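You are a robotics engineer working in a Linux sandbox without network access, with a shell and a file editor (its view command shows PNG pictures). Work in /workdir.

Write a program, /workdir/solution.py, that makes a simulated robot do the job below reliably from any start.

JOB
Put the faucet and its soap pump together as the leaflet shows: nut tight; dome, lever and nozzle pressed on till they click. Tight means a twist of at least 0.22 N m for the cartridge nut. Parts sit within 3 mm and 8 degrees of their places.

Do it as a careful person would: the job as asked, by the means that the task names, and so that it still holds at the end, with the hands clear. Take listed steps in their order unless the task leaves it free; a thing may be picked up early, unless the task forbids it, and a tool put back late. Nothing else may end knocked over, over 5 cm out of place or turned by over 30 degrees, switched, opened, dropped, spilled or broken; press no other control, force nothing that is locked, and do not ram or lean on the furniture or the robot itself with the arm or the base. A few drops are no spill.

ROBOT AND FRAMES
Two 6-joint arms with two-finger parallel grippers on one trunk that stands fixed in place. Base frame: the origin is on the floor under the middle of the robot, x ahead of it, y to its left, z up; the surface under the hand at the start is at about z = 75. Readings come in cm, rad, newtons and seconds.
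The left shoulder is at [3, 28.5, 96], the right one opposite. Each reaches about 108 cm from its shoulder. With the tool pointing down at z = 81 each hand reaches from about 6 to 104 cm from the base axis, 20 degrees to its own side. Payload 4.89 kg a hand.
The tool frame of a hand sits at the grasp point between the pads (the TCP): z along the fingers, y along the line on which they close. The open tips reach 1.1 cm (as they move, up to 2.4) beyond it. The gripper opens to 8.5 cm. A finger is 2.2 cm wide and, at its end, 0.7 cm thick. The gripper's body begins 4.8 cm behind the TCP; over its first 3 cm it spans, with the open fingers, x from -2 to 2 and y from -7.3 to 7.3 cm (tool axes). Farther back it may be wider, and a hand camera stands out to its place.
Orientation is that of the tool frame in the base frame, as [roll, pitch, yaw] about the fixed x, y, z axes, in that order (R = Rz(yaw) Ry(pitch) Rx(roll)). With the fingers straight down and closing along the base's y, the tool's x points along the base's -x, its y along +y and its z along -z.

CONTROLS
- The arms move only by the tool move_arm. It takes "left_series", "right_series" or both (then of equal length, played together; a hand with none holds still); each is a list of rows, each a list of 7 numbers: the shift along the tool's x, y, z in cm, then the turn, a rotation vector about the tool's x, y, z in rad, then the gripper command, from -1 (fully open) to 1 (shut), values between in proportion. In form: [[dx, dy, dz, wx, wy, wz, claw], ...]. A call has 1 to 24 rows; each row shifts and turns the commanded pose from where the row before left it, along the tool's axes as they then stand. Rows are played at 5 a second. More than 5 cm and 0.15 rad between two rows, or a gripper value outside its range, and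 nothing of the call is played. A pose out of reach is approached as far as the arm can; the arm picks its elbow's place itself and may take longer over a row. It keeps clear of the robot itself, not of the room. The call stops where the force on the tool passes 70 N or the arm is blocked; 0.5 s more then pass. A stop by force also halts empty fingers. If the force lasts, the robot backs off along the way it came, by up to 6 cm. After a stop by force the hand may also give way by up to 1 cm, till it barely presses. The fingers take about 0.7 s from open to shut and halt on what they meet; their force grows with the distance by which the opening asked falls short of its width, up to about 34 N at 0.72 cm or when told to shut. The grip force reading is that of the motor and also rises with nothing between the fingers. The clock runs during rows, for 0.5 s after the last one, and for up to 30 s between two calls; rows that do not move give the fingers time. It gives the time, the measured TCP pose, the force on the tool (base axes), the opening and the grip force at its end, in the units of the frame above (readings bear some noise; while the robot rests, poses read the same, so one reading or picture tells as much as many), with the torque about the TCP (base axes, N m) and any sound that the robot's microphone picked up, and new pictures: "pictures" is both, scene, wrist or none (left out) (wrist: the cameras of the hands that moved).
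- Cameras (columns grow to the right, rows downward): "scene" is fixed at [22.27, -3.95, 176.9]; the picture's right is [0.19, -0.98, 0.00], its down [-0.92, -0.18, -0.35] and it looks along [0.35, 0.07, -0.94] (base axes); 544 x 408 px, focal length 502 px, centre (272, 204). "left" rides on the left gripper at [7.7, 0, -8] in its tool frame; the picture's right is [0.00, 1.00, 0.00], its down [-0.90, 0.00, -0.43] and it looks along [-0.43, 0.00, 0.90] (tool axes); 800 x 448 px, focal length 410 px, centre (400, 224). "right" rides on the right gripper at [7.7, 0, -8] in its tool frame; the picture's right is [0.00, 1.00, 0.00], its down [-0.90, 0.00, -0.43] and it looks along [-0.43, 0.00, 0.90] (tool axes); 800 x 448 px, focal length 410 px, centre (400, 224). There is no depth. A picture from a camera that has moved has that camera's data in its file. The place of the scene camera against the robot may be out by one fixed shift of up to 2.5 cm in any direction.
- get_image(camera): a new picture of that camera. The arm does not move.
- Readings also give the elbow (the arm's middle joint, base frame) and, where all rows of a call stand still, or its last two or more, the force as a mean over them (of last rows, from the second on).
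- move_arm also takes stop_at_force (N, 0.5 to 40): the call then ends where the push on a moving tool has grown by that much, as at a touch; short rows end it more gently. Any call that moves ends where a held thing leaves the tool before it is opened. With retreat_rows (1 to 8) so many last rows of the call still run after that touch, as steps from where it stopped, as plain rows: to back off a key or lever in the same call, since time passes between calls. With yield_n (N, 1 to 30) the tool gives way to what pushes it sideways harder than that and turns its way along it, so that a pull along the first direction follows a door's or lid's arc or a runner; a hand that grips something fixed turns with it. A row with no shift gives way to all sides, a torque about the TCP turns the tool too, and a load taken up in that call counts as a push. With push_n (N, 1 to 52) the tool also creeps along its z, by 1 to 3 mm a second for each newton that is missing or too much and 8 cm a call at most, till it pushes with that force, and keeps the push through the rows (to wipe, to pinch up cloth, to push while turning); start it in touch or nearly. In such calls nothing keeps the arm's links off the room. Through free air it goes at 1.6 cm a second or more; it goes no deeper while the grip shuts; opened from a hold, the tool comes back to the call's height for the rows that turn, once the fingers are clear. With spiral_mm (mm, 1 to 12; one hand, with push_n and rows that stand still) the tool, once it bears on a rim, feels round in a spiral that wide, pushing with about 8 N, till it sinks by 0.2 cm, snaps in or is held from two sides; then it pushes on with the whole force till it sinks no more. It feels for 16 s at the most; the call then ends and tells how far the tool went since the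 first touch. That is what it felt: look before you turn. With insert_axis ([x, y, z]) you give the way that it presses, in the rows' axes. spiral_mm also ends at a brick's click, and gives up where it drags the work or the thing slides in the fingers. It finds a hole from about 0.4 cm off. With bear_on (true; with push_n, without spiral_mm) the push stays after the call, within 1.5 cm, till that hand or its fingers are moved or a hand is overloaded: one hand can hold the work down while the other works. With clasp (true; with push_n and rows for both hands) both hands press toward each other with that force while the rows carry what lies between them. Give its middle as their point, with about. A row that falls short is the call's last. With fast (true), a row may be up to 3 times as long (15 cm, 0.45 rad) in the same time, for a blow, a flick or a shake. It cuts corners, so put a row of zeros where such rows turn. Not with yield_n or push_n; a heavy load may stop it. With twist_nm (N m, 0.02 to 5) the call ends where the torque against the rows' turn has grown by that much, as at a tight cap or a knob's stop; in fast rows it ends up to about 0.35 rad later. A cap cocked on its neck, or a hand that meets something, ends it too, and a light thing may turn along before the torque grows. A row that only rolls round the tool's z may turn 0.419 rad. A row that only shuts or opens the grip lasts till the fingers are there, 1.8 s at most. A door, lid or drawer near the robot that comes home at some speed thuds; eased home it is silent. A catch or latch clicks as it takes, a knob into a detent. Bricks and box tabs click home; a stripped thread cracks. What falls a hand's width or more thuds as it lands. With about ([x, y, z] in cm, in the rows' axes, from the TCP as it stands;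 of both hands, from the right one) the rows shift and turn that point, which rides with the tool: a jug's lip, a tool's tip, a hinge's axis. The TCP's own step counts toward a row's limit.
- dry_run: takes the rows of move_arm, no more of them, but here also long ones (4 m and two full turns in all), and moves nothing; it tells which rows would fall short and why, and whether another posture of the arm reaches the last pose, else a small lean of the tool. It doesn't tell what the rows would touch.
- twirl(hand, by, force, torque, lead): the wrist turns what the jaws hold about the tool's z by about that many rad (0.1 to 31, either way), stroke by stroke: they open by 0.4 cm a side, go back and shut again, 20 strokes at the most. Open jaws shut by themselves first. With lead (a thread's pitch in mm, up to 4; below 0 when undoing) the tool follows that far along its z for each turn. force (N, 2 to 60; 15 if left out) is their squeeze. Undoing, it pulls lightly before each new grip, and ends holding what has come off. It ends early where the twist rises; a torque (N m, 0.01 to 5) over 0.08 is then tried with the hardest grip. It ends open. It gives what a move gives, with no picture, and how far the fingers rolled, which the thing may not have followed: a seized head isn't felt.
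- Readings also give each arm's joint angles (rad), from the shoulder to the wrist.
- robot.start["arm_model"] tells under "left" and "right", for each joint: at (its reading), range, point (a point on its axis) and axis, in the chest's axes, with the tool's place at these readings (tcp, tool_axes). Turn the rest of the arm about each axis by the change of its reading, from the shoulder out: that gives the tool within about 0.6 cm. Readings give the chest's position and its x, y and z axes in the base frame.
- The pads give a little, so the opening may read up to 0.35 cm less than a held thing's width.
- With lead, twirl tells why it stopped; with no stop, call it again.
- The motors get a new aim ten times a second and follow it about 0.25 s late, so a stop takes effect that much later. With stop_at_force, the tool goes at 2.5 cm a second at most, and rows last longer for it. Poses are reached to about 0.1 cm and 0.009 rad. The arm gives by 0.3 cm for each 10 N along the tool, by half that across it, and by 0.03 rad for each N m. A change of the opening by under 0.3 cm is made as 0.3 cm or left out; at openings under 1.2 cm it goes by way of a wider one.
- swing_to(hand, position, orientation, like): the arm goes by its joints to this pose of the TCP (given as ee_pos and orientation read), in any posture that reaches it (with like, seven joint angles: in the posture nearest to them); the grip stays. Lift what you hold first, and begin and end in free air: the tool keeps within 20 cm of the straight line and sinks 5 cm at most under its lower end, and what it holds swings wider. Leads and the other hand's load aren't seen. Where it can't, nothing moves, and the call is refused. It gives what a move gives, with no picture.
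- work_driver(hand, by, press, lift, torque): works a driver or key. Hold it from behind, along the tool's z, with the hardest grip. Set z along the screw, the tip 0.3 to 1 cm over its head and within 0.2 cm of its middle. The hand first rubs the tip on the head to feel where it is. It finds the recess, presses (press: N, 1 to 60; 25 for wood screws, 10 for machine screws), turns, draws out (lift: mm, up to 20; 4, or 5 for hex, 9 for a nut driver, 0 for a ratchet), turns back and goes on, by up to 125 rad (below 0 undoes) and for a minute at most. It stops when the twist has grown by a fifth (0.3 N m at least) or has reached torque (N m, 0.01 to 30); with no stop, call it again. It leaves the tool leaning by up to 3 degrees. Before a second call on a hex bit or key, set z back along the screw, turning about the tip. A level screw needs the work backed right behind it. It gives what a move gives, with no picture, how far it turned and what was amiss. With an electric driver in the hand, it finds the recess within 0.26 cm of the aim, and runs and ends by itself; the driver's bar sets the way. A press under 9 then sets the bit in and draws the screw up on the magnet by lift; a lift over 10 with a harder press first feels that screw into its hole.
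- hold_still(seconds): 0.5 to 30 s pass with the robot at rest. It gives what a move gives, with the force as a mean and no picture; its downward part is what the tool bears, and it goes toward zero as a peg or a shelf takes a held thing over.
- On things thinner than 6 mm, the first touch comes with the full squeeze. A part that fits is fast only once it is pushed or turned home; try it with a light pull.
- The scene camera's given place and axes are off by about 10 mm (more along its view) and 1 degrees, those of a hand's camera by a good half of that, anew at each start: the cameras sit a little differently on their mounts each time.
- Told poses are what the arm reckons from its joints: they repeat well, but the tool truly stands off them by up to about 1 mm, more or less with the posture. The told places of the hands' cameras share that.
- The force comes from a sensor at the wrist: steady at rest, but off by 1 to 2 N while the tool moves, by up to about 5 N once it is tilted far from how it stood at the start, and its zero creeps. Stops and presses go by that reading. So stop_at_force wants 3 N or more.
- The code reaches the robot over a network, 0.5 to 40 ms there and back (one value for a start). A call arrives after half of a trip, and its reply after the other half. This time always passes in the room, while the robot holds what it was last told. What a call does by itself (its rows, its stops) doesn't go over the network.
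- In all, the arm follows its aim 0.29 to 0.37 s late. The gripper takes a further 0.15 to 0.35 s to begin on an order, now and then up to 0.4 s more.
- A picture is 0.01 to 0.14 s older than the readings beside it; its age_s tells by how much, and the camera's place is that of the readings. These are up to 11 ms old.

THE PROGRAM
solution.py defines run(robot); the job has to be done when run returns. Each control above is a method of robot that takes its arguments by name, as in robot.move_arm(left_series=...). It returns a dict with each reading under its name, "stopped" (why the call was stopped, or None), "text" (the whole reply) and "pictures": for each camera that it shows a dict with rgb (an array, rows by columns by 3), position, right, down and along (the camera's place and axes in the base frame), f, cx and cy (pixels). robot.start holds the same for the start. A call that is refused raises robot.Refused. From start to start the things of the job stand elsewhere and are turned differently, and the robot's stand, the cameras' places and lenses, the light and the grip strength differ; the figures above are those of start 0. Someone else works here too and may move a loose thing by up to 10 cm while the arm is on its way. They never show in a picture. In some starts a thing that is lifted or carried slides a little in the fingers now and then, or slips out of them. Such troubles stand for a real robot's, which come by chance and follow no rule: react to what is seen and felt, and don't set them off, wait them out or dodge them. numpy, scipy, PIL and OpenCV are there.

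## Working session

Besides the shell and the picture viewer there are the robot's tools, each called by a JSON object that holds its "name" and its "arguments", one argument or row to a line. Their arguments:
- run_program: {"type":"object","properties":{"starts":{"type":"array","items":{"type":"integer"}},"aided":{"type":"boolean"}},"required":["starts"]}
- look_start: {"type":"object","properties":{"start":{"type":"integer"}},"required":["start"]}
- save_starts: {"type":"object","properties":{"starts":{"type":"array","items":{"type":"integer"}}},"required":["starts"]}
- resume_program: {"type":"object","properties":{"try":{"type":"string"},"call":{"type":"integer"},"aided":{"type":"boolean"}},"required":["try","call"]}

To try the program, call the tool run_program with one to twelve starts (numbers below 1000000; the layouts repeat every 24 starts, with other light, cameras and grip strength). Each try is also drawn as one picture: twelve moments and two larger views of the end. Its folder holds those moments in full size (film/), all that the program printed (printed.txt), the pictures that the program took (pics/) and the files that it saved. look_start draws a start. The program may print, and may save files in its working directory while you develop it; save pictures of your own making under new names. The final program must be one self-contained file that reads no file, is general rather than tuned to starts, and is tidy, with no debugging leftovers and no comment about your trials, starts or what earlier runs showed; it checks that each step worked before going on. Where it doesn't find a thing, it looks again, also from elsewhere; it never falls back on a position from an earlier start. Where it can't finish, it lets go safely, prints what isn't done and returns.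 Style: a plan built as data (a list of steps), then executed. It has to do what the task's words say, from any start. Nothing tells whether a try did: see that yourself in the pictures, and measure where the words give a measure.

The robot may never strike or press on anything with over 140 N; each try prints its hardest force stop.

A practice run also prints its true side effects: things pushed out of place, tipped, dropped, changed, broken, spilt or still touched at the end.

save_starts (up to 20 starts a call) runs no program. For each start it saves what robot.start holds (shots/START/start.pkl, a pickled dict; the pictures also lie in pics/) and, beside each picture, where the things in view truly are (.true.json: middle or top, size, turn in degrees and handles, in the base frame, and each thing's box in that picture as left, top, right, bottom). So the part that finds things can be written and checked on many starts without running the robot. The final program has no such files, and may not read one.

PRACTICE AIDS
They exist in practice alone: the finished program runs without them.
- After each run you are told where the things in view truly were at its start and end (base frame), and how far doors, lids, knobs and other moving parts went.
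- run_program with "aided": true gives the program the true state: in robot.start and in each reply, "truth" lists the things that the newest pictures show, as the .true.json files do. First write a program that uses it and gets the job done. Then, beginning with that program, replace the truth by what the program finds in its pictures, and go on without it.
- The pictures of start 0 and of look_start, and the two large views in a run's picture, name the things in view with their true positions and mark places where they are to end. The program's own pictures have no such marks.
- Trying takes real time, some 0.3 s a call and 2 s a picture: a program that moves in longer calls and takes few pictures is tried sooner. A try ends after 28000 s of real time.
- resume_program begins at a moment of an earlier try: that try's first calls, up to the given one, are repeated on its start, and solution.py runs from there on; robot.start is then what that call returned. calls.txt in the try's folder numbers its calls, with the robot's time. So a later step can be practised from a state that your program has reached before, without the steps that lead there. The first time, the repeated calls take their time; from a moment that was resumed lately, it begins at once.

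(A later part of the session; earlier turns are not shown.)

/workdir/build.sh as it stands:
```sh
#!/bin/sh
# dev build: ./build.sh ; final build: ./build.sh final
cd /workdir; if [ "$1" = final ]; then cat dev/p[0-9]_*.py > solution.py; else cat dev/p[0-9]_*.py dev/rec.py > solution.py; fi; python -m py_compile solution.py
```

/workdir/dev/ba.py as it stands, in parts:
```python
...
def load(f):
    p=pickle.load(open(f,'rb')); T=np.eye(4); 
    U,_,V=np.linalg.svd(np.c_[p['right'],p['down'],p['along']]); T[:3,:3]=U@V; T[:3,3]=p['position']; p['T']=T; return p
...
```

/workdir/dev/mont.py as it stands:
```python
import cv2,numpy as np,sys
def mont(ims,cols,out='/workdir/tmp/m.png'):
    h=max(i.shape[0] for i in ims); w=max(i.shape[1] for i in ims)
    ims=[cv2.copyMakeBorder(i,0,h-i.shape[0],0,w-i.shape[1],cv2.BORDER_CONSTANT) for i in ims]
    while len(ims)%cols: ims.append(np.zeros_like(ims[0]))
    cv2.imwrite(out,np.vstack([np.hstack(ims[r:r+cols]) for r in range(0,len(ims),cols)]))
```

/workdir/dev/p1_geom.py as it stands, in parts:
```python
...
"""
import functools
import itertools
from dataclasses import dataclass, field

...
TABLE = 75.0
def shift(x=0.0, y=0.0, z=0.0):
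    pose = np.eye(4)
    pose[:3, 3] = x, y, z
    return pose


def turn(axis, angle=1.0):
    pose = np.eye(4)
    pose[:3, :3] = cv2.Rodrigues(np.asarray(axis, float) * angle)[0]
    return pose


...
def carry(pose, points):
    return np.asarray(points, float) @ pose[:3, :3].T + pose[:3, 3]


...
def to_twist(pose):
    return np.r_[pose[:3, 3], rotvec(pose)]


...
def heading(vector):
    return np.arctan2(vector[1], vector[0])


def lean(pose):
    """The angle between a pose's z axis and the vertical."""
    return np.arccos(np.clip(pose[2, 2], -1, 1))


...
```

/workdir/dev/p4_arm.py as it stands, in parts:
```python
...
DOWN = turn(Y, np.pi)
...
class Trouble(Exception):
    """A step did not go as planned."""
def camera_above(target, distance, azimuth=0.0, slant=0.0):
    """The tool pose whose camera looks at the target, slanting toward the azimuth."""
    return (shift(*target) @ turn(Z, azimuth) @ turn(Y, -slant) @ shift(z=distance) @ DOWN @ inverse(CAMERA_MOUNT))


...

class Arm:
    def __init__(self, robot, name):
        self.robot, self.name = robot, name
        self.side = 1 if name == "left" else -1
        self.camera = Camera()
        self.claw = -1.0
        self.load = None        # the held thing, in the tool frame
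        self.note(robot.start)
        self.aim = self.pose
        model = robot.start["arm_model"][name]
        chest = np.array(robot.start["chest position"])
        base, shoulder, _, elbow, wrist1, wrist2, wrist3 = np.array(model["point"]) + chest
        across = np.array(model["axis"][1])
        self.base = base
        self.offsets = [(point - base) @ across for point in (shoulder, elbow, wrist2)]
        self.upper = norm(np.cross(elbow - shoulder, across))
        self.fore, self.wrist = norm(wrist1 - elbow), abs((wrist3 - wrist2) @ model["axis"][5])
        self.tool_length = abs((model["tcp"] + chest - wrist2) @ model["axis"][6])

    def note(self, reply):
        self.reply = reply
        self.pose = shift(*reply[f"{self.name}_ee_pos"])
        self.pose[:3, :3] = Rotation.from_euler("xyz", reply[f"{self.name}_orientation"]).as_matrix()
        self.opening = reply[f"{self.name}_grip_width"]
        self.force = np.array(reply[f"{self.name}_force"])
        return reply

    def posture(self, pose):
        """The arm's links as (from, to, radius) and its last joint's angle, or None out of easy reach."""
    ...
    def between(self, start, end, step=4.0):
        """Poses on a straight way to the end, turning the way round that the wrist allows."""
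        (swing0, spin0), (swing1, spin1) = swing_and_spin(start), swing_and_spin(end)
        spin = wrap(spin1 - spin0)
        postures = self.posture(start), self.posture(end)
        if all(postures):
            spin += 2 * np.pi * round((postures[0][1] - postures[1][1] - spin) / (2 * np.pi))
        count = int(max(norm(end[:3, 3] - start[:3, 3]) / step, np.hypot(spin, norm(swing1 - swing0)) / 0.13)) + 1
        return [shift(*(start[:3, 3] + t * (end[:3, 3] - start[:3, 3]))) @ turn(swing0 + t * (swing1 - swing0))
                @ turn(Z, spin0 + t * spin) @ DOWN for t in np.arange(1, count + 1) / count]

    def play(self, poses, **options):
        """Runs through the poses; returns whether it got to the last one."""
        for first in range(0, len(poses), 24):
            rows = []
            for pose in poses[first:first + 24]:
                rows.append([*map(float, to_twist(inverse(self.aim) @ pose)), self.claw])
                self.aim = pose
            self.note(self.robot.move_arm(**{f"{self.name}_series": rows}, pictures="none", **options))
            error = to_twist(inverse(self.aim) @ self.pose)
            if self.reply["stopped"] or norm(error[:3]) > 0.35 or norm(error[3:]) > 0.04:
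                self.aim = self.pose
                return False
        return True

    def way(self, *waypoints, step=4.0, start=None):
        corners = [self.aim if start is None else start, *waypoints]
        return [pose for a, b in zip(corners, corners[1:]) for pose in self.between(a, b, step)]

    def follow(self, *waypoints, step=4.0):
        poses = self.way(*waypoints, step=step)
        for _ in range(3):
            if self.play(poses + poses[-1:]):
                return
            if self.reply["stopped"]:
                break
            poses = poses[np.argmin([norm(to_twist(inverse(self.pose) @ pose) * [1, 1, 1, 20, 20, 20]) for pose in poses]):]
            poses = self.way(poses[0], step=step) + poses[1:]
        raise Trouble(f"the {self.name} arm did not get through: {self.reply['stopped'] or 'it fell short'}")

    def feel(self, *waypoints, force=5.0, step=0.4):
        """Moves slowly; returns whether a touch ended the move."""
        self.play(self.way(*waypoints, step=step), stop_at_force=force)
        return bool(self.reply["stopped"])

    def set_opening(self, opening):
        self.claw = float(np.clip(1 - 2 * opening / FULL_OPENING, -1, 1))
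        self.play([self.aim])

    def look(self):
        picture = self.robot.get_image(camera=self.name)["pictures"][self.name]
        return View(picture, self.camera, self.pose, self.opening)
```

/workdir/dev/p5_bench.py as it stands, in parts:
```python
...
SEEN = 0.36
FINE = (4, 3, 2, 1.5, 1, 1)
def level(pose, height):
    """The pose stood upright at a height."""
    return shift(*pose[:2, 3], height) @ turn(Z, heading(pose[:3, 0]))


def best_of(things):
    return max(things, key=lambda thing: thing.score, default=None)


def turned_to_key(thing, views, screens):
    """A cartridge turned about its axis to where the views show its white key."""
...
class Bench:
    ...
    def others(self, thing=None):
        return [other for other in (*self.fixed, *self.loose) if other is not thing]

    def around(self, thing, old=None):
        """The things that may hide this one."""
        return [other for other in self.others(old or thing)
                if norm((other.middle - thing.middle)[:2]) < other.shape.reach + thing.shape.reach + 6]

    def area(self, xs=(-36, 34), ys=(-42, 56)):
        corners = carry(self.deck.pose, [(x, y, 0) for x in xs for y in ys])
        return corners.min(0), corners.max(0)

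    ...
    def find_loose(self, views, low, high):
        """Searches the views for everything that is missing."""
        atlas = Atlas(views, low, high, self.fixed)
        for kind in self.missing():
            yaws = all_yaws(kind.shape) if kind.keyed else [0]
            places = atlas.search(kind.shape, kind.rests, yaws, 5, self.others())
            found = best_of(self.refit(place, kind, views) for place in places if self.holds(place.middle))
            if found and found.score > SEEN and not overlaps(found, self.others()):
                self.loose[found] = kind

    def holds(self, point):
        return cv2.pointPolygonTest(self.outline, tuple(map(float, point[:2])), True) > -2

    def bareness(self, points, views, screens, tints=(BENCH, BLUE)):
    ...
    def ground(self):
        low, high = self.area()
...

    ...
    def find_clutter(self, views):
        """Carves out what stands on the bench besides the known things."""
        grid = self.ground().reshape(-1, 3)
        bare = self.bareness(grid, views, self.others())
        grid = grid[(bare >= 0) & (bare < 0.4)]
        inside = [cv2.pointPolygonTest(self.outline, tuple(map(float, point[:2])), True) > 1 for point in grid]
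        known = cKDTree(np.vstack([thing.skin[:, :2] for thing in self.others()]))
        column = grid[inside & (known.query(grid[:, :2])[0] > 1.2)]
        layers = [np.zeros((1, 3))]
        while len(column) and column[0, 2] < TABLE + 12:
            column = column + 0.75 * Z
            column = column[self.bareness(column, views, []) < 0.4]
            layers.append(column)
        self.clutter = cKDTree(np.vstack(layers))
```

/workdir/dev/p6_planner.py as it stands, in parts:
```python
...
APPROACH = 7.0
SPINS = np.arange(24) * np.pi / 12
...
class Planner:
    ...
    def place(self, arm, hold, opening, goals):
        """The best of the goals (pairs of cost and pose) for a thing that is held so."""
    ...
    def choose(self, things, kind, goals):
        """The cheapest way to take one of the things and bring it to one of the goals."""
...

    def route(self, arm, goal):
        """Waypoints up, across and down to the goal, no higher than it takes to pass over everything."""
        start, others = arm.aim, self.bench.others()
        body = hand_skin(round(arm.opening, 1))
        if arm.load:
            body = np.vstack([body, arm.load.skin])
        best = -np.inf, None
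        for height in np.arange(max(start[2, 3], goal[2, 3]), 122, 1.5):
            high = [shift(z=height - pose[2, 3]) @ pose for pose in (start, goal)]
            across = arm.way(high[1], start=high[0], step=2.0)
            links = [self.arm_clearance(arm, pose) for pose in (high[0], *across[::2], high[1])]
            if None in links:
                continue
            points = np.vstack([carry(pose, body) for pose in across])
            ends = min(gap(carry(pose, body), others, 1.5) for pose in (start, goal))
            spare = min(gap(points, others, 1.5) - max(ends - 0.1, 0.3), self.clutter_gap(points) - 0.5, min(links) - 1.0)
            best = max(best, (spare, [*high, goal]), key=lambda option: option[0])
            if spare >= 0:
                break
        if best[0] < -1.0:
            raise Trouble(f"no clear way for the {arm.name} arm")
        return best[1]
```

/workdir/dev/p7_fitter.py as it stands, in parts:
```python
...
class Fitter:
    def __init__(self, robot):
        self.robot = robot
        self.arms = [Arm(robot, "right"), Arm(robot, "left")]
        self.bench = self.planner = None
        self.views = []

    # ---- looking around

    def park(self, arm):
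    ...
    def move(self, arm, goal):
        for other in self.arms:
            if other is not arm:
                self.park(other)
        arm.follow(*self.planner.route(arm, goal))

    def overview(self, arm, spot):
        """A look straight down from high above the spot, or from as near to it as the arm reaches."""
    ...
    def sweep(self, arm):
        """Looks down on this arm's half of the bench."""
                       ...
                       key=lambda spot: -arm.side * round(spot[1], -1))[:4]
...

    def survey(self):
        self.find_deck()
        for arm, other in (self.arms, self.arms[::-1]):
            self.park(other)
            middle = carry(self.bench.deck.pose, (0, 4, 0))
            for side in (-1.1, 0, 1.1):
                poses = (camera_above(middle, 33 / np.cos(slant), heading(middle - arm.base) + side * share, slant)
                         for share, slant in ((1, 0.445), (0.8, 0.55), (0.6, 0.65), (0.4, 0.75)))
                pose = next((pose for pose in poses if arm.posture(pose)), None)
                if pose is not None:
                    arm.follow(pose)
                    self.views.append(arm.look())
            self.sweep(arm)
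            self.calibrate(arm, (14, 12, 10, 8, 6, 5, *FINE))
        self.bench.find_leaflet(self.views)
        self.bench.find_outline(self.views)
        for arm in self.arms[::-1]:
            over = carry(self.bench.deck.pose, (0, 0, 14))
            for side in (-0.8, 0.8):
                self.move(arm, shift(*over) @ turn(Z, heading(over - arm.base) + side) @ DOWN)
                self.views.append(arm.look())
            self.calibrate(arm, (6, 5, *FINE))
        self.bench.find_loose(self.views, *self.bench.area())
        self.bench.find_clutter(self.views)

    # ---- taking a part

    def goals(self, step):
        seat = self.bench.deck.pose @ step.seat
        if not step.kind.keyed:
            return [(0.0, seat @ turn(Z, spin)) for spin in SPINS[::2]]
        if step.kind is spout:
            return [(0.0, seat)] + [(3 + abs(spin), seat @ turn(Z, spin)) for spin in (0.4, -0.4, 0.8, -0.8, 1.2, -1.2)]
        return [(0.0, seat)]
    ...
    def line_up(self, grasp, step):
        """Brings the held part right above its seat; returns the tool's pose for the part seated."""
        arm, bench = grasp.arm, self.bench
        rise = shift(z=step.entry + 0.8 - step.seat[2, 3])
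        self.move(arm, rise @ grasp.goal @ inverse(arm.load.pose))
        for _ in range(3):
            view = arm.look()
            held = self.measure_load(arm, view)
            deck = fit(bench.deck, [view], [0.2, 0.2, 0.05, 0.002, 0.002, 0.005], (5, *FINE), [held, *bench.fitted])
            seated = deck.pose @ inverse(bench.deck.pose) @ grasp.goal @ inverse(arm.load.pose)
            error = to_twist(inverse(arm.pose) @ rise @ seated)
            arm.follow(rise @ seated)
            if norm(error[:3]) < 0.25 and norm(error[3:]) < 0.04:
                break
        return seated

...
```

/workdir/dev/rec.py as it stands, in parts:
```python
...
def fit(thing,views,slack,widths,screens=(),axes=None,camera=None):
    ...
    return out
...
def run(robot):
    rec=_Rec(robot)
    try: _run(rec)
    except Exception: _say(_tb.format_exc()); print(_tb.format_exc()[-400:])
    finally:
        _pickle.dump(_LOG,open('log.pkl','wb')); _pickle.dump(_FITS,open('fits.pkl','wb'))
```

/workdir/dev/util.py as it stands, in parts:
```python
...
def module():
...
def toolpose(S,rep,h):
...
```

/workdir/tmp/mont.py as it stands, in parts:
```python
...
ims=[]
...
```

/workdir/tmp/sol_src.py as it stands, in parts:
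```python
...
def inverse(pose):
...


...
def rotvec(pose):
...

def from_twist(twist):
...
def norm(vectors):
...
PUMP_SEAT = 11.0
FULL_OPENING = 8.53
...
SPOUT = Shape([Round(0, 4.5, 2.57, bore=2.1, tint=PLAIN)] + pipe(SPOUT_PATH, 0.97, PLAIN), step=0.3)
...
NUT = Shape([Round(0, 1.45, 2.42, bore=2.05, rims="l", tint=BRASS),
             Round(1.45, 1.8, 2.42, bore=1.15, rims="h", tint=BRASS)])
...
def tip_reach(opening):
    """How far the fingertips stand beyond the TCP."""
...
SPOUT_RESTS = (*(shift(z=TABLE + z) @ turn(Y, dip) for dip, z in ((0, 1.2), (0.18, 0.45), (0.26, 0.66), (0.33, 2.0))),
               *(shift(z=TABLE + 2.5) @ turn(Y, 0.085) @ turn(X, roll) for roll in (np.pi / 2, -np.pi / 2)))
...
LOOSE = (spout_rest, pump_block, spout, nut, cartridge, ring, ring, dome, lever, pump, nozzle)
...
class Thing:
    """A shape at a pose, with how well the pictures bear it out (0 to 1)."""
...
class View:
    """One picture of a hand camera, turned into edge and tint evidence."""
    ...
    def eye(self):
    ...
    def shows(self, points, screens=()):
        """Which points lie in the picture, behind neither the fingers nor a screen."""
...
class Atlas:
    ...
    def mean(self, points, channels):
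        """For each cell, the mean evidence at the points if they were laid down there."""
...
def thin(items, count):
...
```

View /workdir/tmp/m1.png

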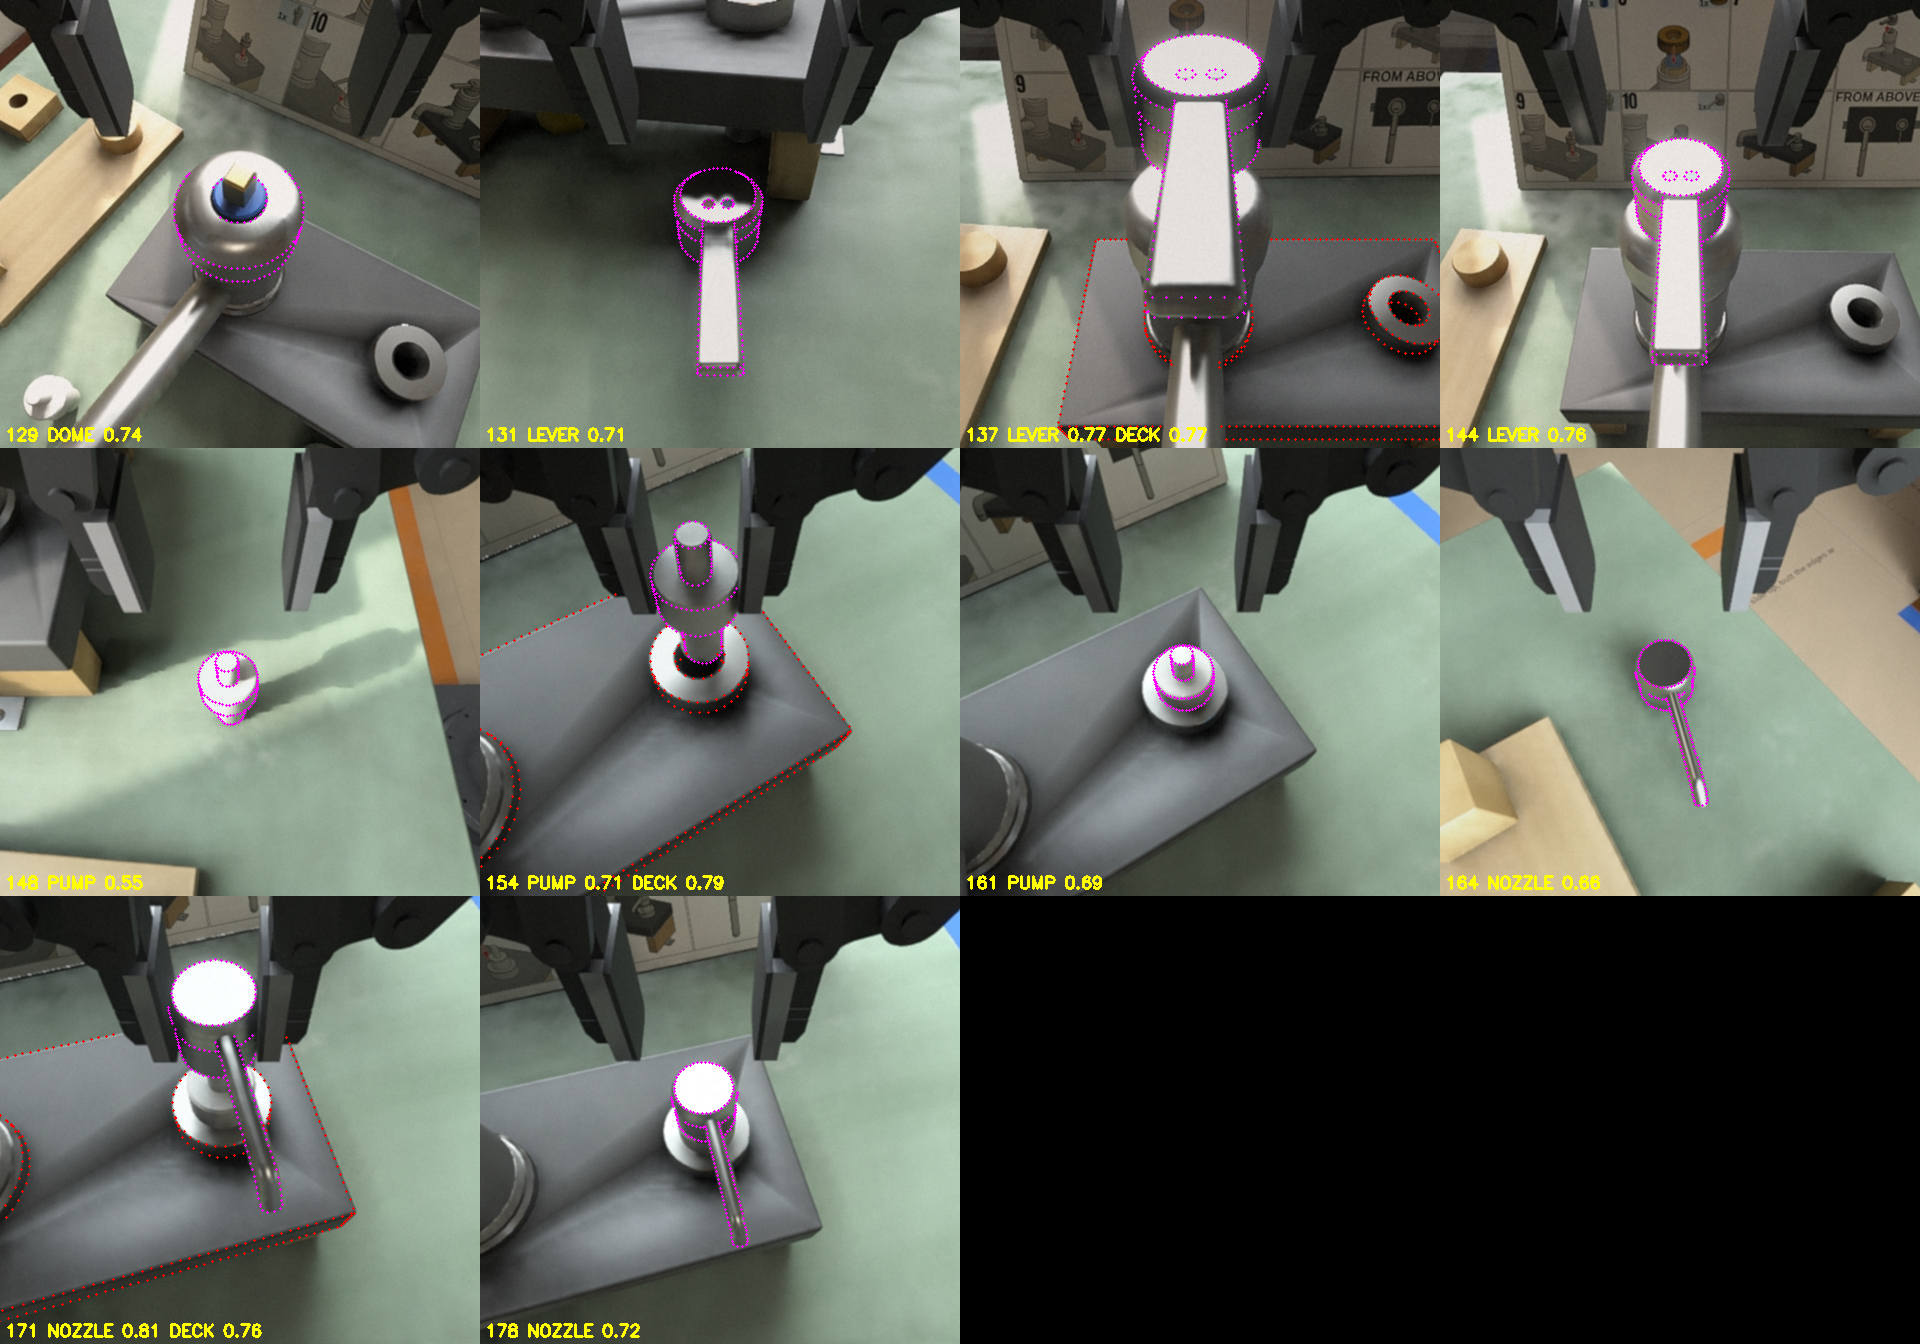

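View /workdir/runs/011_start15/film.png

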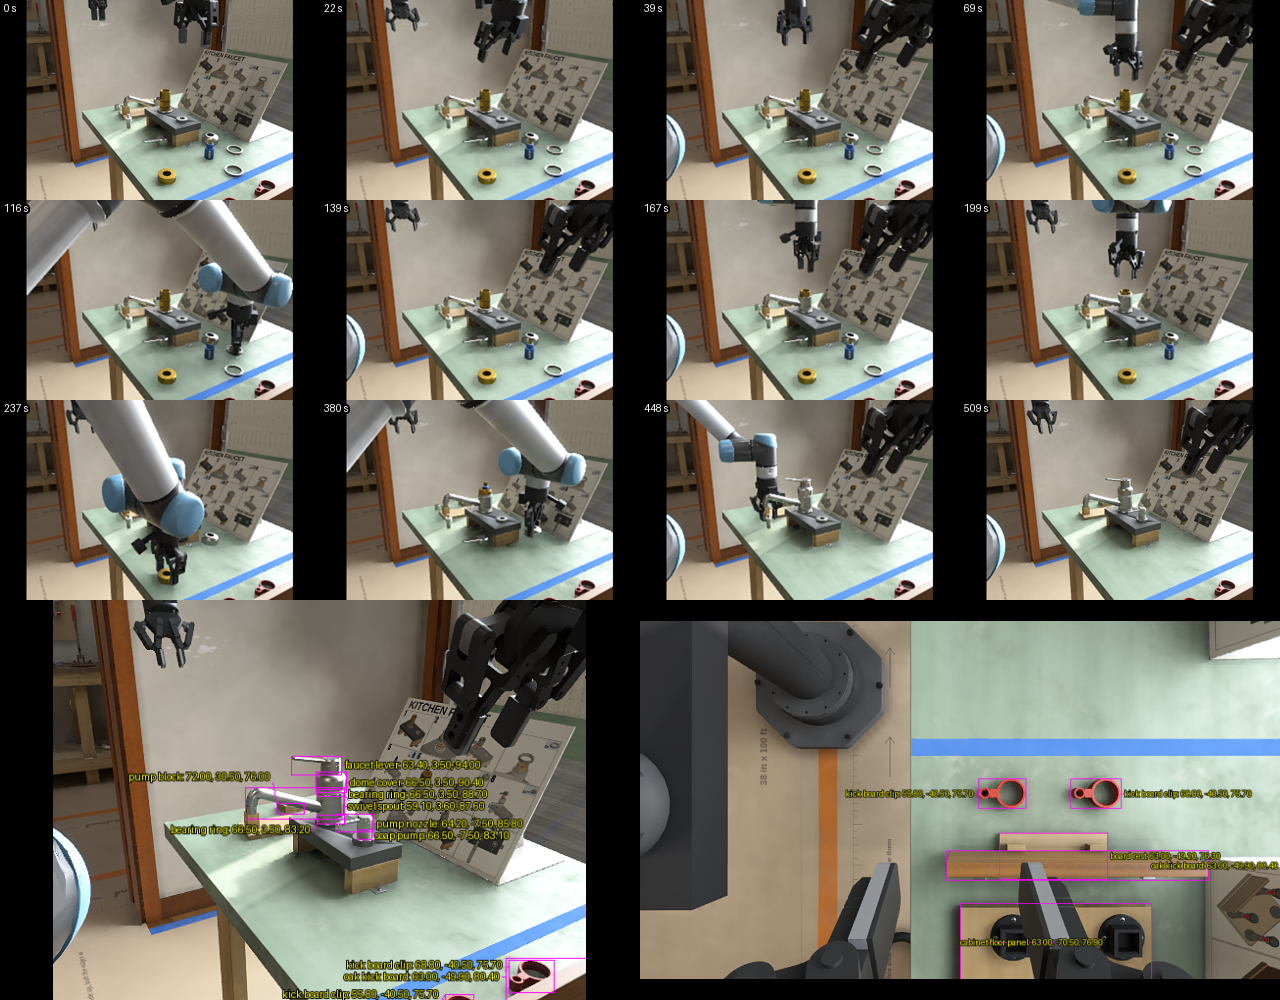

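```bash
cd /workdir; python dev/show.py 011_start22 60; cat > dev/t11.py <<'E'
from util import *
S=module()
log=pickle.load(open(f'/workdir/runs/{sys.argv[1]}/log.pkl','rb'))
aim={h:toolpose(S,log[0][2],h) for h in ('left','right')}
for i,(n,k,r) in enumerate(log):
    for h in aim:
        if h+'_series' in k:
            for row in k[h+'_series']: aim[h]=aim[h]@S.from_twist(np.array(row[:6]))
            P=toolpose(S,r,h); e=P[:3,3]-aim[h][:3,3]; rot=S.rotvec(P@S.inverse(aim[h]))
            if i>int(sys.argv[2]) and i<int(sys.argv[3]): print(i,h[0],len(k[h+'_series']),'feel' if 'stop_at_force' in k else '',P[:3,3],'err',e,rot*57,'STOP' if r['stopped'] else '')
            if r['stopped'] or S.norm(e)>.35: aim[h]=P
        if n=='twirl' and k['hand']==h: aim[h]=toolpose(S,r,h)
E
python dev/t11.py 011_start15 72 126
```

```text
73 l 18  [ 50.16  45.62 110.27] err [ 0.16  0.11 -0.19] [-0.4  -0.18 -0.21] 
74 r 22  [ 67.9  -31.07  84.26] err [-0.17 -0.09 -0.2 ] [-0.02  0.18 -0.09] 
76 r 3  [ 67.91 -31.06  83.88] err [-0.12 -0.12 -0.13] [-0.04  0.43 -0.38] 
77 r 18 feel [ 67.94 -31.04  77.4 ] err [-0.13 -0.08 -0.11] [-0.04  0.43 -0.38] 
78 r 1  [ 67.94 -31.03  77.42] err [-0.13 -0.07 -0.09] [-0.04  0.43 -0.38] 
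79 r 6  [ 67.88 -31.    80.37] err [-0.19 -0.04 -0.14] [-0.04  0.43 -0.38] 
80 r 15  [66.43  3.33 93.46] err [-0.03 -0.07 -0.08] [ 0.11 -0.   -0.24] 
82 r 2  [66.37  3.37 93.36] err [ 0.02 -0.04 -0.06] [-0.07  0.15 -0.3 ] 
83 r 11 feel [66.35  3.33 90.63] err [ 0.   -0.08  0.36] [-0.01 -0.08 -0.3 ] STOP
84 r 1  [66.36  3.33 90.64] err [0.01 0.   0.01] [ 0.22  0.32 -0.01] 
85 r 6  [66.36  3.34 96.71] err [-0.06 -0.03  0.03] [ 0.22  0.32 -0.01] 
87 r 12  [ 66.92 -21.58  88.22] err [-0.06  0.01 -0.05] [-0.14  0.43 -0.07] 
89 r 3  [ 66.97 -21.63  87.7 ] err [-0.07  0.02 -0.04] [-0.04  0.53 -0.04] 
90 r 18 feel [ 67.01 -21.63  81.28] err [-0.05  0.03  0.04] [-0.04  0.53 -0.04] 
91 r 1  [ 67.01 -21.62  81.29] err [-0.05  0.04  0.05] [-0.04  0.53 -0.04] 
92 r 6  [ 66.99 -21.62  84.23] err [-0.07  0.04 -0.01] [-0.04  0.53 -0.04] 
93 r 13  [66.38  3.37 97.3 ] err [-0.08 -0.03  0.03] [0.09 0.11 0.03] 
95 r 2  [66.29  3.43 97.39] err [-0.12 -0.05  0.07] [ 0.25  0.19 -0.08] 
96 r 15 feel [66.38  3.49 93.25] err [-0.03  0.01  0.33] [ 0.14 -0.04 -0.08] STOP
97 r 1  [66.28  3.53 93.26] err [-0.1   0.04  0.01] [0. 0. 0.] 
98 r 6  [ 66.4    3.47 100.56] err [-0.03  0.02  0.01] [-0.11  0.46  0.  ] 
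100 r 16  [ 49.8  -24.31  84.57] err [-0.13 -0.08  0.16] [-0.24  0.16  0.09] 
102 r 3  [ 49.85 -24.21  84.  ] err [-0.08 -0.06  0.1 ] [-0.25  0.1   0.27] 
103 r 18 feel [ 49.85 -24.18  77.55] err [-0.1  -0.06  0.15] [-0.25  0.1   0.27] 
104 r 1  [ 49.84 -24.17  77.56] err [-0.11 -0.05  0.16] [-0.07  0.33  0.33] 
105 r 6  [ 49.8  -24.16  80.57] err [-0.15 -0.04  0.17] [-0.07  0.33  0.33] 
106 r 16  [66.34  3.46 96.51] err [-0.12  0.06  0.07] [0.04 0.35 0.01] 
108 r 2  [66.21  3.41 96.59] err [-0.12  0.    0.03] [-0.13  0.55 -0.08] 
109 r 18 feel [66.18  3.43 92.67] err [-0.15  0.02  1.36] [-0.19  0.65 -0.08] STOP
112 r 1  [66.55  3.5  92.4 ] err [0.01 0.   0.  ] [0. 0. 0.] 
113 r 7  [ 66.75   3.4  100.55] err [-0.02 -0.01  0.  ] [0. 0. 0.] 
115 r 19  [ 74.13 -14.2   84.35] err [ 0.05 -0.04 -0.02] [ 0.01  0.09 -0.22] 
117 r 3  [ 74.19 -14.07  83.93] err [-0.02  0.01  0.02] [ 0.07 -0.04  0.05] 
118 r 18 feel [ 74.16 -14.12  77.42] err [-0.02 -0.06  0.01] [ 0.07 -0.04  0.05] 
119 r 1  [ 74.16 -14.12  77.43] err [-0.02 -0.06  0.02] [0.04 0.02 0.05] 
120 r 6  [ 74.51 -14.71  80.48] err [-0.02 -0.04  0.07] [ 0.07 -0.04  0.05] 
121 r 20  [66.43  3.34 96.45] err [-0.03 -0.06  0.07] [-0.02 -0.14  0.02] 
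123 r 2  [66.45  3.34 96.49] err [ 0.02 -0.08  0.09] [ 0.17 -0.03  0.02] 
124 r 18 feel [66.41  3.37 92.7 ] err [-0.02 -0.05  1.55] [ 0.17 -0.03  0.02] STOP
125 r 10  [66.41  3.45 90.68] err [ 0.    0.08 -2.02] [ 0.32 -0.54  0.23] 
```

View /workdir/tmp/m.png

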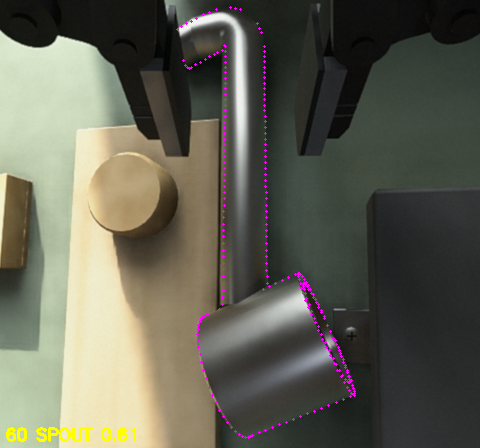

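```bash
cd /workdir; python - <<'E'
s=open('dev/p4_arm.py').read()
s=s.replace("        self.aim = self.pose\n        model","        model")
a=s.index('    def play(')
s=s[:a]+'''    def play(self, poses, **options):
        """Runs through the poses; returns whether it got to the last one."""
        for first in range(0, len(poses), 24):
            chunk = [self.pose, *poses[first:first + 24]]
            rows = [[*map(float, to_twist(inverse(a) @ b)), self.claw] for a, b in zip(chunk, chunk[1:])]
            self.note(self.robot.move_arm(**{f"{self.name}_series": rows}, pictures="none", **options))
            if self.load and self.opening < self.load_width - 0.7:
                self.load = None
                raise Trouble("the part slipped out of the fingers")
            if self.reply["stopped"] or not self.is_at(chunk[-1], 0.35):
                return False
        return True

    def is_at(self, pose, tolerance):
        return pose_gap(self.pose, pose) < tolerance

    def way(self, *waypoints, step=4.0, start=None):
        corners = [self.pose if start is None else start, *waypoints]
        return [pose for a, b in zip(corners, corners[1:]) for pose in self.between(a, b, step)]

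    def follow(self, *waypoints, step=4.0):
        poses = self.way(*waypoints, step=step)
        for _ in range(5):
            if self.play(poses + poses[-1:]):
                return
            if self.reply["stopped"]:
                break
            nearest = np.argmin([pose_gap(self.pose, pose) for pose in poses])
            poses = self.way(poses[nearest], step=step) + poses[nearest + 1:]
        raise Trouble(f"the {self.name} arm did not get through: {self.reply['stopped'] or 'it fell short'}")

    def feel(self, goal, force=5.0):
        """Moves slowly toward the goal; returns how far short of it a touch ended the move."""
        for _ in range(3):
            poses = self.way(goal, step=0.45)
            if self.play(poses + poses[-1:], stop_at_force=force) or self.reply["stopped"]:
                break
        return norm(goal[:3, 3] - self.pose[:3, 3]) if self.reply["stopped"] else 0.0

    def press(self, force, spiral=None):
        """Pushes straight down, feeling round for the opening if asked; returns the sounds heard."""
        options = {"spiral_mm": spiral} if spiral else {}
        self.play([self.pose] * 12, push_n=force, insert_axis=list(map(float, -self.pose[2, :3])), **options)
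        return str(self.reply.get("heard", ""))

    def set_opening(self, opening):
        self.claw = claw_for(opening)
        self.play([self.pose])

    def look(self):
        picture = self.robot.get_image(camera=self.name)["pictures"][self.name]
        return View(picture, self.camera, self.pose, self.opening)
'''
s=s.replace('''        self.load = None        # the held thing, in the tool frame
''','''        self.load = None        # the held thing, in the tool frame
        self.load_width = 0.0
''')
s=s.replace('''class Arm:''','''def pose_gap(a, b):
    """How far two poses are apart, a turn counting as it would move a point 10 cm out."""
    return norm(to_twist(inverse(a) @ b) * [1, 1, 1, 10, 10, 10])


def claw_for(opening):
    return float(np.clip(1 - 2 * opening / FULL_OPENING, -1, 1))


class Arm:''')
s=s.replace("norm(swing1 - swing0)) / 0.13)","norm(swing1 - swing0)) / 0.11)")
open('dev/p4_arm.py','w').write(s)
s=open('dev/p6_planner.py').read()
s=s.replace("arm.aim","arm.pose")
s=s.replace('''    def route(self, arm, goal):''','''    def free_spots(self, thing, kind, keep_clear):
        """Goals on the bare bench, near the thing and with room for the hand all round."""
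        bench = self.bench
        rest = thing.pose if kind is not spout else turn(Z, heading(thing.pose[:3, 0])) @ SPOUT_RESTS[2]
        rest = shift(*-rest[:2, 3]) @ rest if kind is spout else shift(z=TABLE)
        taken = cKDTree(np.vstack([other.skin[:, :2] for other in (*bench.others(thing), *keep_clear)]
                                  + [bench.clutter.data[:, :2]]))
        spots = [spot for spot in bench.ground()[::6, ::6].reshape(-1, 3)
                 if bench.holds(spot, 5) and taken.query(spot[:2])[0] > 6]
        goals = []
        for spot, yaw in itertools.product(spots, SPINS[::4]):
            goal = shift(*spot[:2]) @ turn(Z, yaw) @ rest
            skin = carry(goal, thin(kind.shape.skin, 40))
            room = taken.query(skin[:, :2])[0].min()
            if room > 2 and all(bench.holds(point, 2) for point in skin[::5]):
                goals.append((0.05 * norm(spot[:2] - thing.pose[:2, 3]) + max(0, 6 - room), goal))
        return sorted(goals, key=lambda option: option[0])[:40]

    def route(self, arm, goal):''')
open('dev/p6_planner.py','w').write(s)
s=open('dev/p5_bench.py').read()
s=s.replace('''    def holds(self, point):
        return cv2.pointPolygonTest(self.outline, tuple(map(float, point[:2])), True) > -2
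''','''    def holds(self, point, margin):
        return cv2.pointPolygonTest(self.outline, tuple(map(float, point[:2])), True) > margin

    def of_kind(self, kind):
        return [thing for thing in self.loose if self.loose[thing] is kind]

    def forget_vanished(self, views):
        """Drops the loose things whose places the views show without them; returns whether there were any."""
        gone = []
        for thing, kind in self.loose.items():
            screens, skin = self.around(thing), thin(thing.skin, 40)
            clear = [view for view in views if view.shows(skin, screens).mean() > 0.6]
            if clear and fit(thing, clear, 0.3 * np.array(kind.slack), FINE[:3], screens).score < 0.5 * min(thing.score, 0.6):
                gone.append(thing)
        for thing in gone:
            del self.loose[thing]
        return bool(gone)
''')
s=s.replace("if self.holds(place.middle))","if self.holds(place.middle, -2))")
s=s.replace('''[cv2.pointPolygonTest(self.outline, tuple(map(float, point[:2])), True) > 1 for point in grid]''','''[self.holds(point, 1) for point in grid]''')
open('dev/p5_bench.py','w').write(s)

s=open('dev/p7_fitter.py').read()
s=s.replace("arm.aim","arm.pose")
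s=s[:s.index("    # ---- taking a part")]+'''    def look_around(self, spot):
        """Takes stock again of what lies near the spot."""
        arm = self.arms[int(spot[1] > 0)]
        views = []
        for offset in (-9 * X, 9 * X):
            self.move(arm, self.overview(arm, spot + offset))
            views.append(arm.look())
        self.bench.forget_vanished(views)
        self.bench.find_loose(views, spot - 20, spot + 20)
        self.views = views

    def look_everywhere(self):
        self.views = []
        for arm in self.arms:
            self.move(arm, self.overview(arm, (55, arm.side * 30)))
            self.sweep(arm)
            self.look_aslant(arm)
        self.bench.forget_vanished(self.views)
        self.bench.find_loose(self.views, *self.bench.area())

    def locate(self, kind):
        """The loose parts of a kind; looks for them again if none is known."""
        if not self.bench.of_kind(kind):
            self.look_everywhere()
        if not self.bench.of_kind(kind):
            raise Trouble(f"the {kind.name} was not found")
        return self.bench.of_kind(kind)

    # ---- taking a part

    def fetch(self, things, kind, goals):
        """Takes one of the things and lifts it clear."""
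        bench = self.bench
        grasp = self.planner.choose(things, kind, goals)
        if grasp is None:
            raise Trouble(f"there is no way to take the {kind.name}")
        arm, known = grasp.arm, grasp.thing
        self.spot = known.middle
        self.park(self.partner(arm))
        if arm.opening < grasp.opening - 3:
            arm.set_opening(grasp.opening)
        arm.claw = claw_for(grasp.opening)
        self.move(arm, known.pose @ grasp.hold @ shift(z=-APPROACH))
        view = arm.look()
        thing = fit(known, [view], kind.slack, (8, 6, 5, *FINE), bench.around(known))
        if kind is cartridge:
            thing = self.find_key(thing, view, bench.around(known))
        del bench.loose[known]
        if thing.score < SEEN:
            raise Trouble(f"the {kind.name} is not where it was")
        changed = bench.forget_vanished([view])
        bench.loose[thing] = kind
        if changed:
            raise Trouble(f"something near the {kind.name} has been moved")
        if not kind.keyed:
            grasp.hold = turn(Z, heading((inverse(thing.pose) @ known.pose)[:3, 0])) @ grasp.hold
        elif pose_gap(known.pose, thing.pose) > 1.5:
            return self.fetch([thing], kind, goals)
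        tool = thing.pose @ grasp.hold
        arm.follow(tool @ shift(z=0.5 - APPROACH))
        if arm.feel(tool @ shift(z=-1.5)) or arm.feel(tool) > 0.35:
            raise Trouble(f"the fingers met something on their way to the {kind.name}")
        arm.set_opening(0)
        if abs(arm.opening - grasp.grip.width) > 0.5:
            raise Trouble(f"the fingers missed the {kind.name}")
        del bench.loose[thing]
        arm.load, arm.load_width = Thing(thing.shape, inverse(arm.pose) @ thing.pose), arm.opening
        self.grasp = grasp
        arm.follow(*(shift(*offset) @ arm.pose for offset in (0.3 * Z, grasp.slide + 0.3 * Z, grasp.slide + 3 * Z)), step=1.0)
        return grasp

    @staticmethod
    def find_key(thing, view, screens, **options):
        turned = turned_to_key(thing, [view], screens)
        slack = [0.1, 0.1, 0.05, 0.01, 0.01, 0.1]
        return best_of([thing, fit(turned, [view], slack, (6, *FINE), screens, **options)])

    # ---- putting a part in its place

    def measure_load(self, arm, view):
        """The held part as the view shows it; it may have slid between the pads."""
        held = None
        for x, z in ((0, 0), (0, 0.6), (0.6, 0), (-0.6, 0), (0, 1.2), (0.6, 0.6), (-0.6, 0.6)):
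            guess = Thing(arm.load.shape, view.tool @ shift(x, 0, z) @ arm.load.pose)
            held = best_of([fit(guess, [view], [0.3, 0.15, 0.3, 0.02, 0.08, 0.08], (12, 10, 8, 6, 5, *FINE), axes=view.tool),
                            *[held] * bool(held)])
            if held.score > 0.5:
                break
        if held.score < 0.25:
            raise Trouble("the held part could not be made out")
        arm.load = Thing(held.shape, inverse(view.tool) @ held.pose)
        return held

    def line_up(self, grasp, height):
        """Brings the held part to a height above its goal; returns the tool's pose for the part at the goal."""
        arm, bench = grasp.arm, self.bench
        self.spot = grasp.goal[:3, 3]
        self.move(arm, shift(z=height) @ grasp.goal @ inverse(arm.load.pose))
        for _ in range(3):
            view = arm.look()
            held = self.measure_load(arm, view)
            deck = fit(bench.deck, [view], [0.2, 0.2, 0.05, 0.002, 0.002, 0.005], (5, *FINE), [held, *bench.fitted])
            drift = deck.pose @ inverse(bench.deck.pose) if deck.score > 0.45 else np.eye(4)
            seated = drift @ grasp.goal @ inverse(arm.load.pose)
            close = arm.is_at(shift(z=height) @ seated, 0.5)
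            arm.follow(shift(z=height) @ seated)
            if close:
                break
        return seated

    def lower(self, grasp, step, rest):
        """Lowers the held part into its fit till it bears, at most rest above its seat; returns whether it does."""
        arm = grasp.arm
        mouth, hover = (height - step.seat[2, 3] for height in (step.mouth, step.clear + 0.9))
        for _ in range(2):
            seated = self.line_up(grasp, hover)
            if not arm.feel(shift(z=mouth + 0.35) @ seated):
                arm.feel(shift(z=step.depth) @ seated)
            if arm.pose[2, 3] - seated[2, 3] > rest:
                arm.press(9, spiral=3)
                if arm.pose[2, 3] - seated[2, 3] < mouth - 0.3 and arm.pose[2, 3] - seated[2, 3] > rest:
                    arm.feel(shift(z=seated[2, 3] + step.depth - arm.pose[2, 3]) @ arm.pose)
            if arm.pose[2, 3] - seated[2, 3] <= rest:
                return seated
            arm.follow(shift(z=seated[2, 3] + hover - arm.pose[2, 3]) @ arm.pose, step=1.0)
        raise Trouble(f"the {step.kind.name} does not go into its place")

    def let_go(self, grasp, rise):
        """Opens the hand, draws it back and returns the part as it is then seen."""
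        arm = grasp.arm
        guess = Thing(arm.load.shape, grasp.goal)
        arm.load = None
        arm.set_opening(grasp.grip.width + 0.9)
        back = shift(z=rise) if lean(arm.pose @ DOWN) < 0.35 else shift(*-APPROACH * arm.pose[:3, 2])
        arm.follow(back @ arm.pose, step=1.6)
        return self.inspect(arm, guess)

    def inspect(self, arm, guess):
        view = arm.look()
        screens = [thing for thing in self.bench.around(guess) if thing is not guess]
        return best_of(fit(Thing(guess.shape, shift(z=z) @ guess.pose), [view], [0.2, 0.2, 0.3, 0.04, 0.04, 0.1],
                           (8, 6, *FINE), screens) for z in (0, 0.6))

    def goals(self, step):
        seat = self.bench.deck.pose @ step.seat
        if not step.kind.keyed:
            return [(0.0, seat @ turn(Z, spin)) for spin in SPINS[::2]]
        if step.kind is spout:
            return [(0.0, seat)] + [(3 + abs(spin), seat @ turn(Z, spin)) for spin in (0.4, -0.4, 0.8, -0.8, 1.2, -1.2)]
        return [(0.0, seat)]

    def misfit(self, thing, step):
        """What is wrong with how the thing sits, if anything."""
        error = inverse(self.bench.deck.pose @ step.seat) @ thing.pose
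        if thing.score < 0.3:
            return "is not seen in its place"
        if norm(error[:2, 3]) > 0.22 or abs(error[2, 3]) > 0.2 or lean(error) > 0.08:
            return "does not sit right"
        if step.kind.keyed and step.kind is not spout and abs(heading(error[:3, 0])) > 0.11:
            return "does not point to the front"
        return None

    def accept(self, thing, step):
        fault = self.misfit(thing, step)
        if fault:
            if thing.score > SEEN:
                self.bench.loose[thing] = step.kind
            raise Trouble(f"the {step.kind.name} {fault}")
        self.bench.fitted.append(thing)

    def take_for(self, step):
        return self.fetch(self.locate(step.kind), step.kind, self.goals(step))

    def slide_in(self, step):
        grasp = self.take_for(step)
        self.lower(grasp, step, step.rest)
        self.accept(self.let_go(grasp, max(step.clear - step.seat[2, 3], 3) + 4), step)

    def snap_on(self, step):
        grasp = self.take_for(step)
        self.lower(grasp, step, step.rest)
        heard = str(grasp.arm.reply.get("heard", ""))
        for force in (24, 36):
            if "snap" not in heard:
                heard = grasp.arm.press(force)
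        self.accept(self.let_go(grasp, APPROACH), step)

    def screw_on(self, step):
        grasp = self.take_for(step)
        arm = grasp.arm
        self.lower(grasp, step, step.rest)
        thing = self.let_go(grasp, APPROACH)
        over = level(thing.pose, thing.pose[2, 3])
        over[:2, 3] = grasp.goal[:2, 3]
        tool = over @ shift(z=0.35 + tip_reach(4.8)) @ turn(Z, heading(-(inverse(over) @ arm.pose)[:3, 0])) @ DOWN
        arm.follow(shift(z=2.5) @ tool)
        arm.feel(tool)
        for _ in range(4):
            arm.note(self.robot.twirl(hand=arm.name, by=25.0, torque=0.33, lead=2.0, force=25))
            if arm.reply["stopped"]:
                break
        arm.claw = claw_for(arm.opening)
        arm.follow(shift(z=APPROACH) @ arm.pose, step=1.6)
        self.accept(self.inspect(arm, Thing(NUT, grasp.goal)), step)

    def set_aside(self, thing, kind, keep_clear):
        grasp = self.fetch([thing], kind, self.planner.free_spots(thing, kind, keep_clear))
        self.set_down(grasp, kind)

    def set_down(self, grasp, kind):
        seated = self.line_up(grasp, 2.5)
        grasp.arm.feel(shift(z=-0.3) @ seated, force=3.5)
        thing = self.let_go(grasp, APPROACH)
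        if thing.score < SEEN:
            raise Trouble(f"the {kind.name} is not where it was put down")
        self.bench.loose[thing] = kind

    def make_room(self, step):
        """Moves away the parts that the fitted spout would bar."""
        bench = self.bench
        barrier = Thing(SPOUT, bench.deck.pose @ step.seat)
        for later in PLAN[PLAN.index(step) + 2:]:
            for thing in bench.of_kind(later.kind):
                if cKDTree(barrier.skin[:, :2]).query(thing.pose[:2, 3])[0] > 11:
                    continue
                then = copy.copy(bench)
                then.loose = {other: kind for other, kind in bench.loose.items() if kind is not spout}
                then.fitted = [*bench.fitted, barrier]
                grasp = Planner(then, self.arms).choose([thing], later.kind, self.goals(later))
                if grasp and grasp.cost < 8:
                    continue
                now = self.planner.choose([thing], later.kind, self.planner.free_spots(thing, later.kind, [barrier]))
                if not now or now.cost > 12:
                    then.fitted = bench.fitted
                    now = Planner(then, self.arms).choose([thing], later.kind, self.planner.free_spots(thing, later.kind, [barrier]))
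                    if not now or (grasp and now.cost > grasp.cost - 3):
                        continue
                    self.set_aside(self.locate(spout)[0], spout, [barrier, thing])
                elif grasp and now.cost > grasp.cost - 1:
                    continue
                self.set_aside(thing, later.kind, [barrier])

    # ---- running the plan

    def partner(self, arm):
        return self.arms[arm is self.arms[0]]

    def recover(self):
        """Puts down what is held, draws back and looks afresh at where the work was."""
        for arm in self.arms:
            if arm.load:
                kind = next(kind for kind in LOOSE if kind.shape is arm.load.shape)
                arm.follow(shift(z=3) @ arm.pose, step=1.0)
                held = Thing(kind.shape, arm.pose @ arm.load.pose)
                goals = self.planner.free_spots(held, kind, [])
                self.grasp.goal = self.planner.place(arm, inverse(arm.load.pose), arm.opening + 0.8, goals)[1]
                if self.grasp.goal is None:
                    raise Trouble(f"there is no place to put the {kind.name} down")
                self.set_down(self.grasp, kind)
            elif arm.pose[2, 3] < 104:
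                if arm.claw > 0.9 and arm.opening > 0.5:
                    arm.set_opening(arm.opening + 0.9)
                arm.follow(arm.pose @ shift(z=-5), step=1.6)
        self.look_around(self.spot)

    def carry_out(self, step):
        for attempts_left in reversed(range(6)):
            try:
                return step.action(self, step)
            except Trouble:
                if not attempts_left:
                    raise
                self.recover()
'''
s=s.replace('''            middle = carry(self.bench.deck.pose, (0, 4, 0))
            for side in (-1.1, 0, 1.1):
                poses = (camera_above(middle, 33 / np.cos(slant), heading(middle - arm.base) + side * share, slant)
                         for share, slant in ((1, 0.445), (0.8, 0.55), (0.6, 0.65), (0.4, 0.75)))
                pose = next((pose for pose in poses if arm.posture(pose)), None)
                if pose is not None:
                    arm.follow(pose)
                    self.views.append(arm.look())
''','''            self.look_aslant(arm)
''')
s=s.replace('''    def survey(self):''','''    def look_aslant(self, arm):
        """Looks at the deck from three sides."""
        middle = carry(self.bench.deck.pose, (0, 4, 0))
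        for side in (-1.1, 0, 1.1):
            poses = (camera_above(middle, 33 / np.cos(slant), heading(middle - arm.base) + side * share, slant)
                     for share, slant in ((1, 0.445), (0.8, 0.55), (0.6, 0.65), (0.4, 0.75)))
            pose = next((pose for pose in poses if arm.posture(pose)), None)
            if pose is not None:
                arm.follow(pose)
                self.views.append(arm.look())

    def survey(self):''')
s=s.replace('''        for other in self.arms:
            if other is not arm:
                self.park(other)
''','''        self.park(self.partner(arm))
''')
s=s.replace('''        self.views = []

    # ---- looking''','''        self.views = []
        self.grasp = self.spot = None

    # ---- looking''')
open('dev/p7_fitter.py','w').write(s)
s=open('dev/p1_geom.py').read()
s=s.replace("import functools\n","import copy\nimport functools\n")
open('dev/p1_geom.py','w').write(s)
E
cat > dev/p8_plan.py <<'E'


# ----------------------------------------------------------------------------------------- plan

@dataclass(frozen=True, eq=False)
class Step:
    title: str
    action: Callable
    kind: Kind
    seat: np.ndarray        # where the part ends, in the deck's frame
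    mouth: float = 0.0      # its height over the deck where its close fit begins
    clear: float = 0.0      # its height over the deck where it passes over all that is in place
    rest: float = 0.25      # how far above its seat it may come to bear
    depth: float = -0.3     # how far above its seat the hand stops if it does not bear


PLAN = [
    Step("lower bearing ring over the body", Fitter.slide_in, ring, shift(z=0.8), 8.2, 8.2, rest=3.0, depth=0.95),
    Step("room for the spout", Fitter.make_room, spout, shift(z=1.62)),
    Step("spout over the body", Fitter.slide_in, spout, shift(z=1.62), 8.2, 8.2),
    Step("upper bearing ring over the body", Fitter.slide_in, ring, shift(z=6.15), 8.2, 8.2),
    Step("cartridge into the body, key in the slot", Fitter.slide_in, cartridge, shift(z=4.9), 8.2, 8.2),
    Step("cartridge nut screwed tight", Fitter.screw_on, nut, shift(z=7.05), 8.4, 11.4, rest=0.85),
    Step("dome pressed on", Fitter.snap_on, dome, shift(z=7.05), 8.85, 11.4, rest=0.7),
    Step("lever pressed on", Fitter.snap_on, lever, shift(z=10.03), 11.4, 11.4, rest=0.7),
    Step("soap pump into its flange", Fitter.slide_in, pump, shift(0, PUMP_SEAT, -1.8), 1.2, 1.2),
    Step("nozzle pressed on", Fitter.snap_on, nozzle, shift(0, PUMP_SEAT, 2.65), 4.05, 4.05, rest=0.7),
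]


def run(robot):
    fitter = Fitter(robot)
    fitter.survey()
    for step in PLAN:
        fitter.carry_out(step)
    for arm in fitter.arms:
        fitter.park(arm)
E
sed -i 's/^from dataclasses import dataclass, field/from dataclasses import dataclass, field\nfrom typing import Callable/' dev/p1_geom.py
sed -i 's/print(_tb.format_exc()\[-400:\])/print(_tb.format_exc().strip().split("\\n")[-1][:150])/' dev/rec.py
./build.sh
```

```text
(no output)
```

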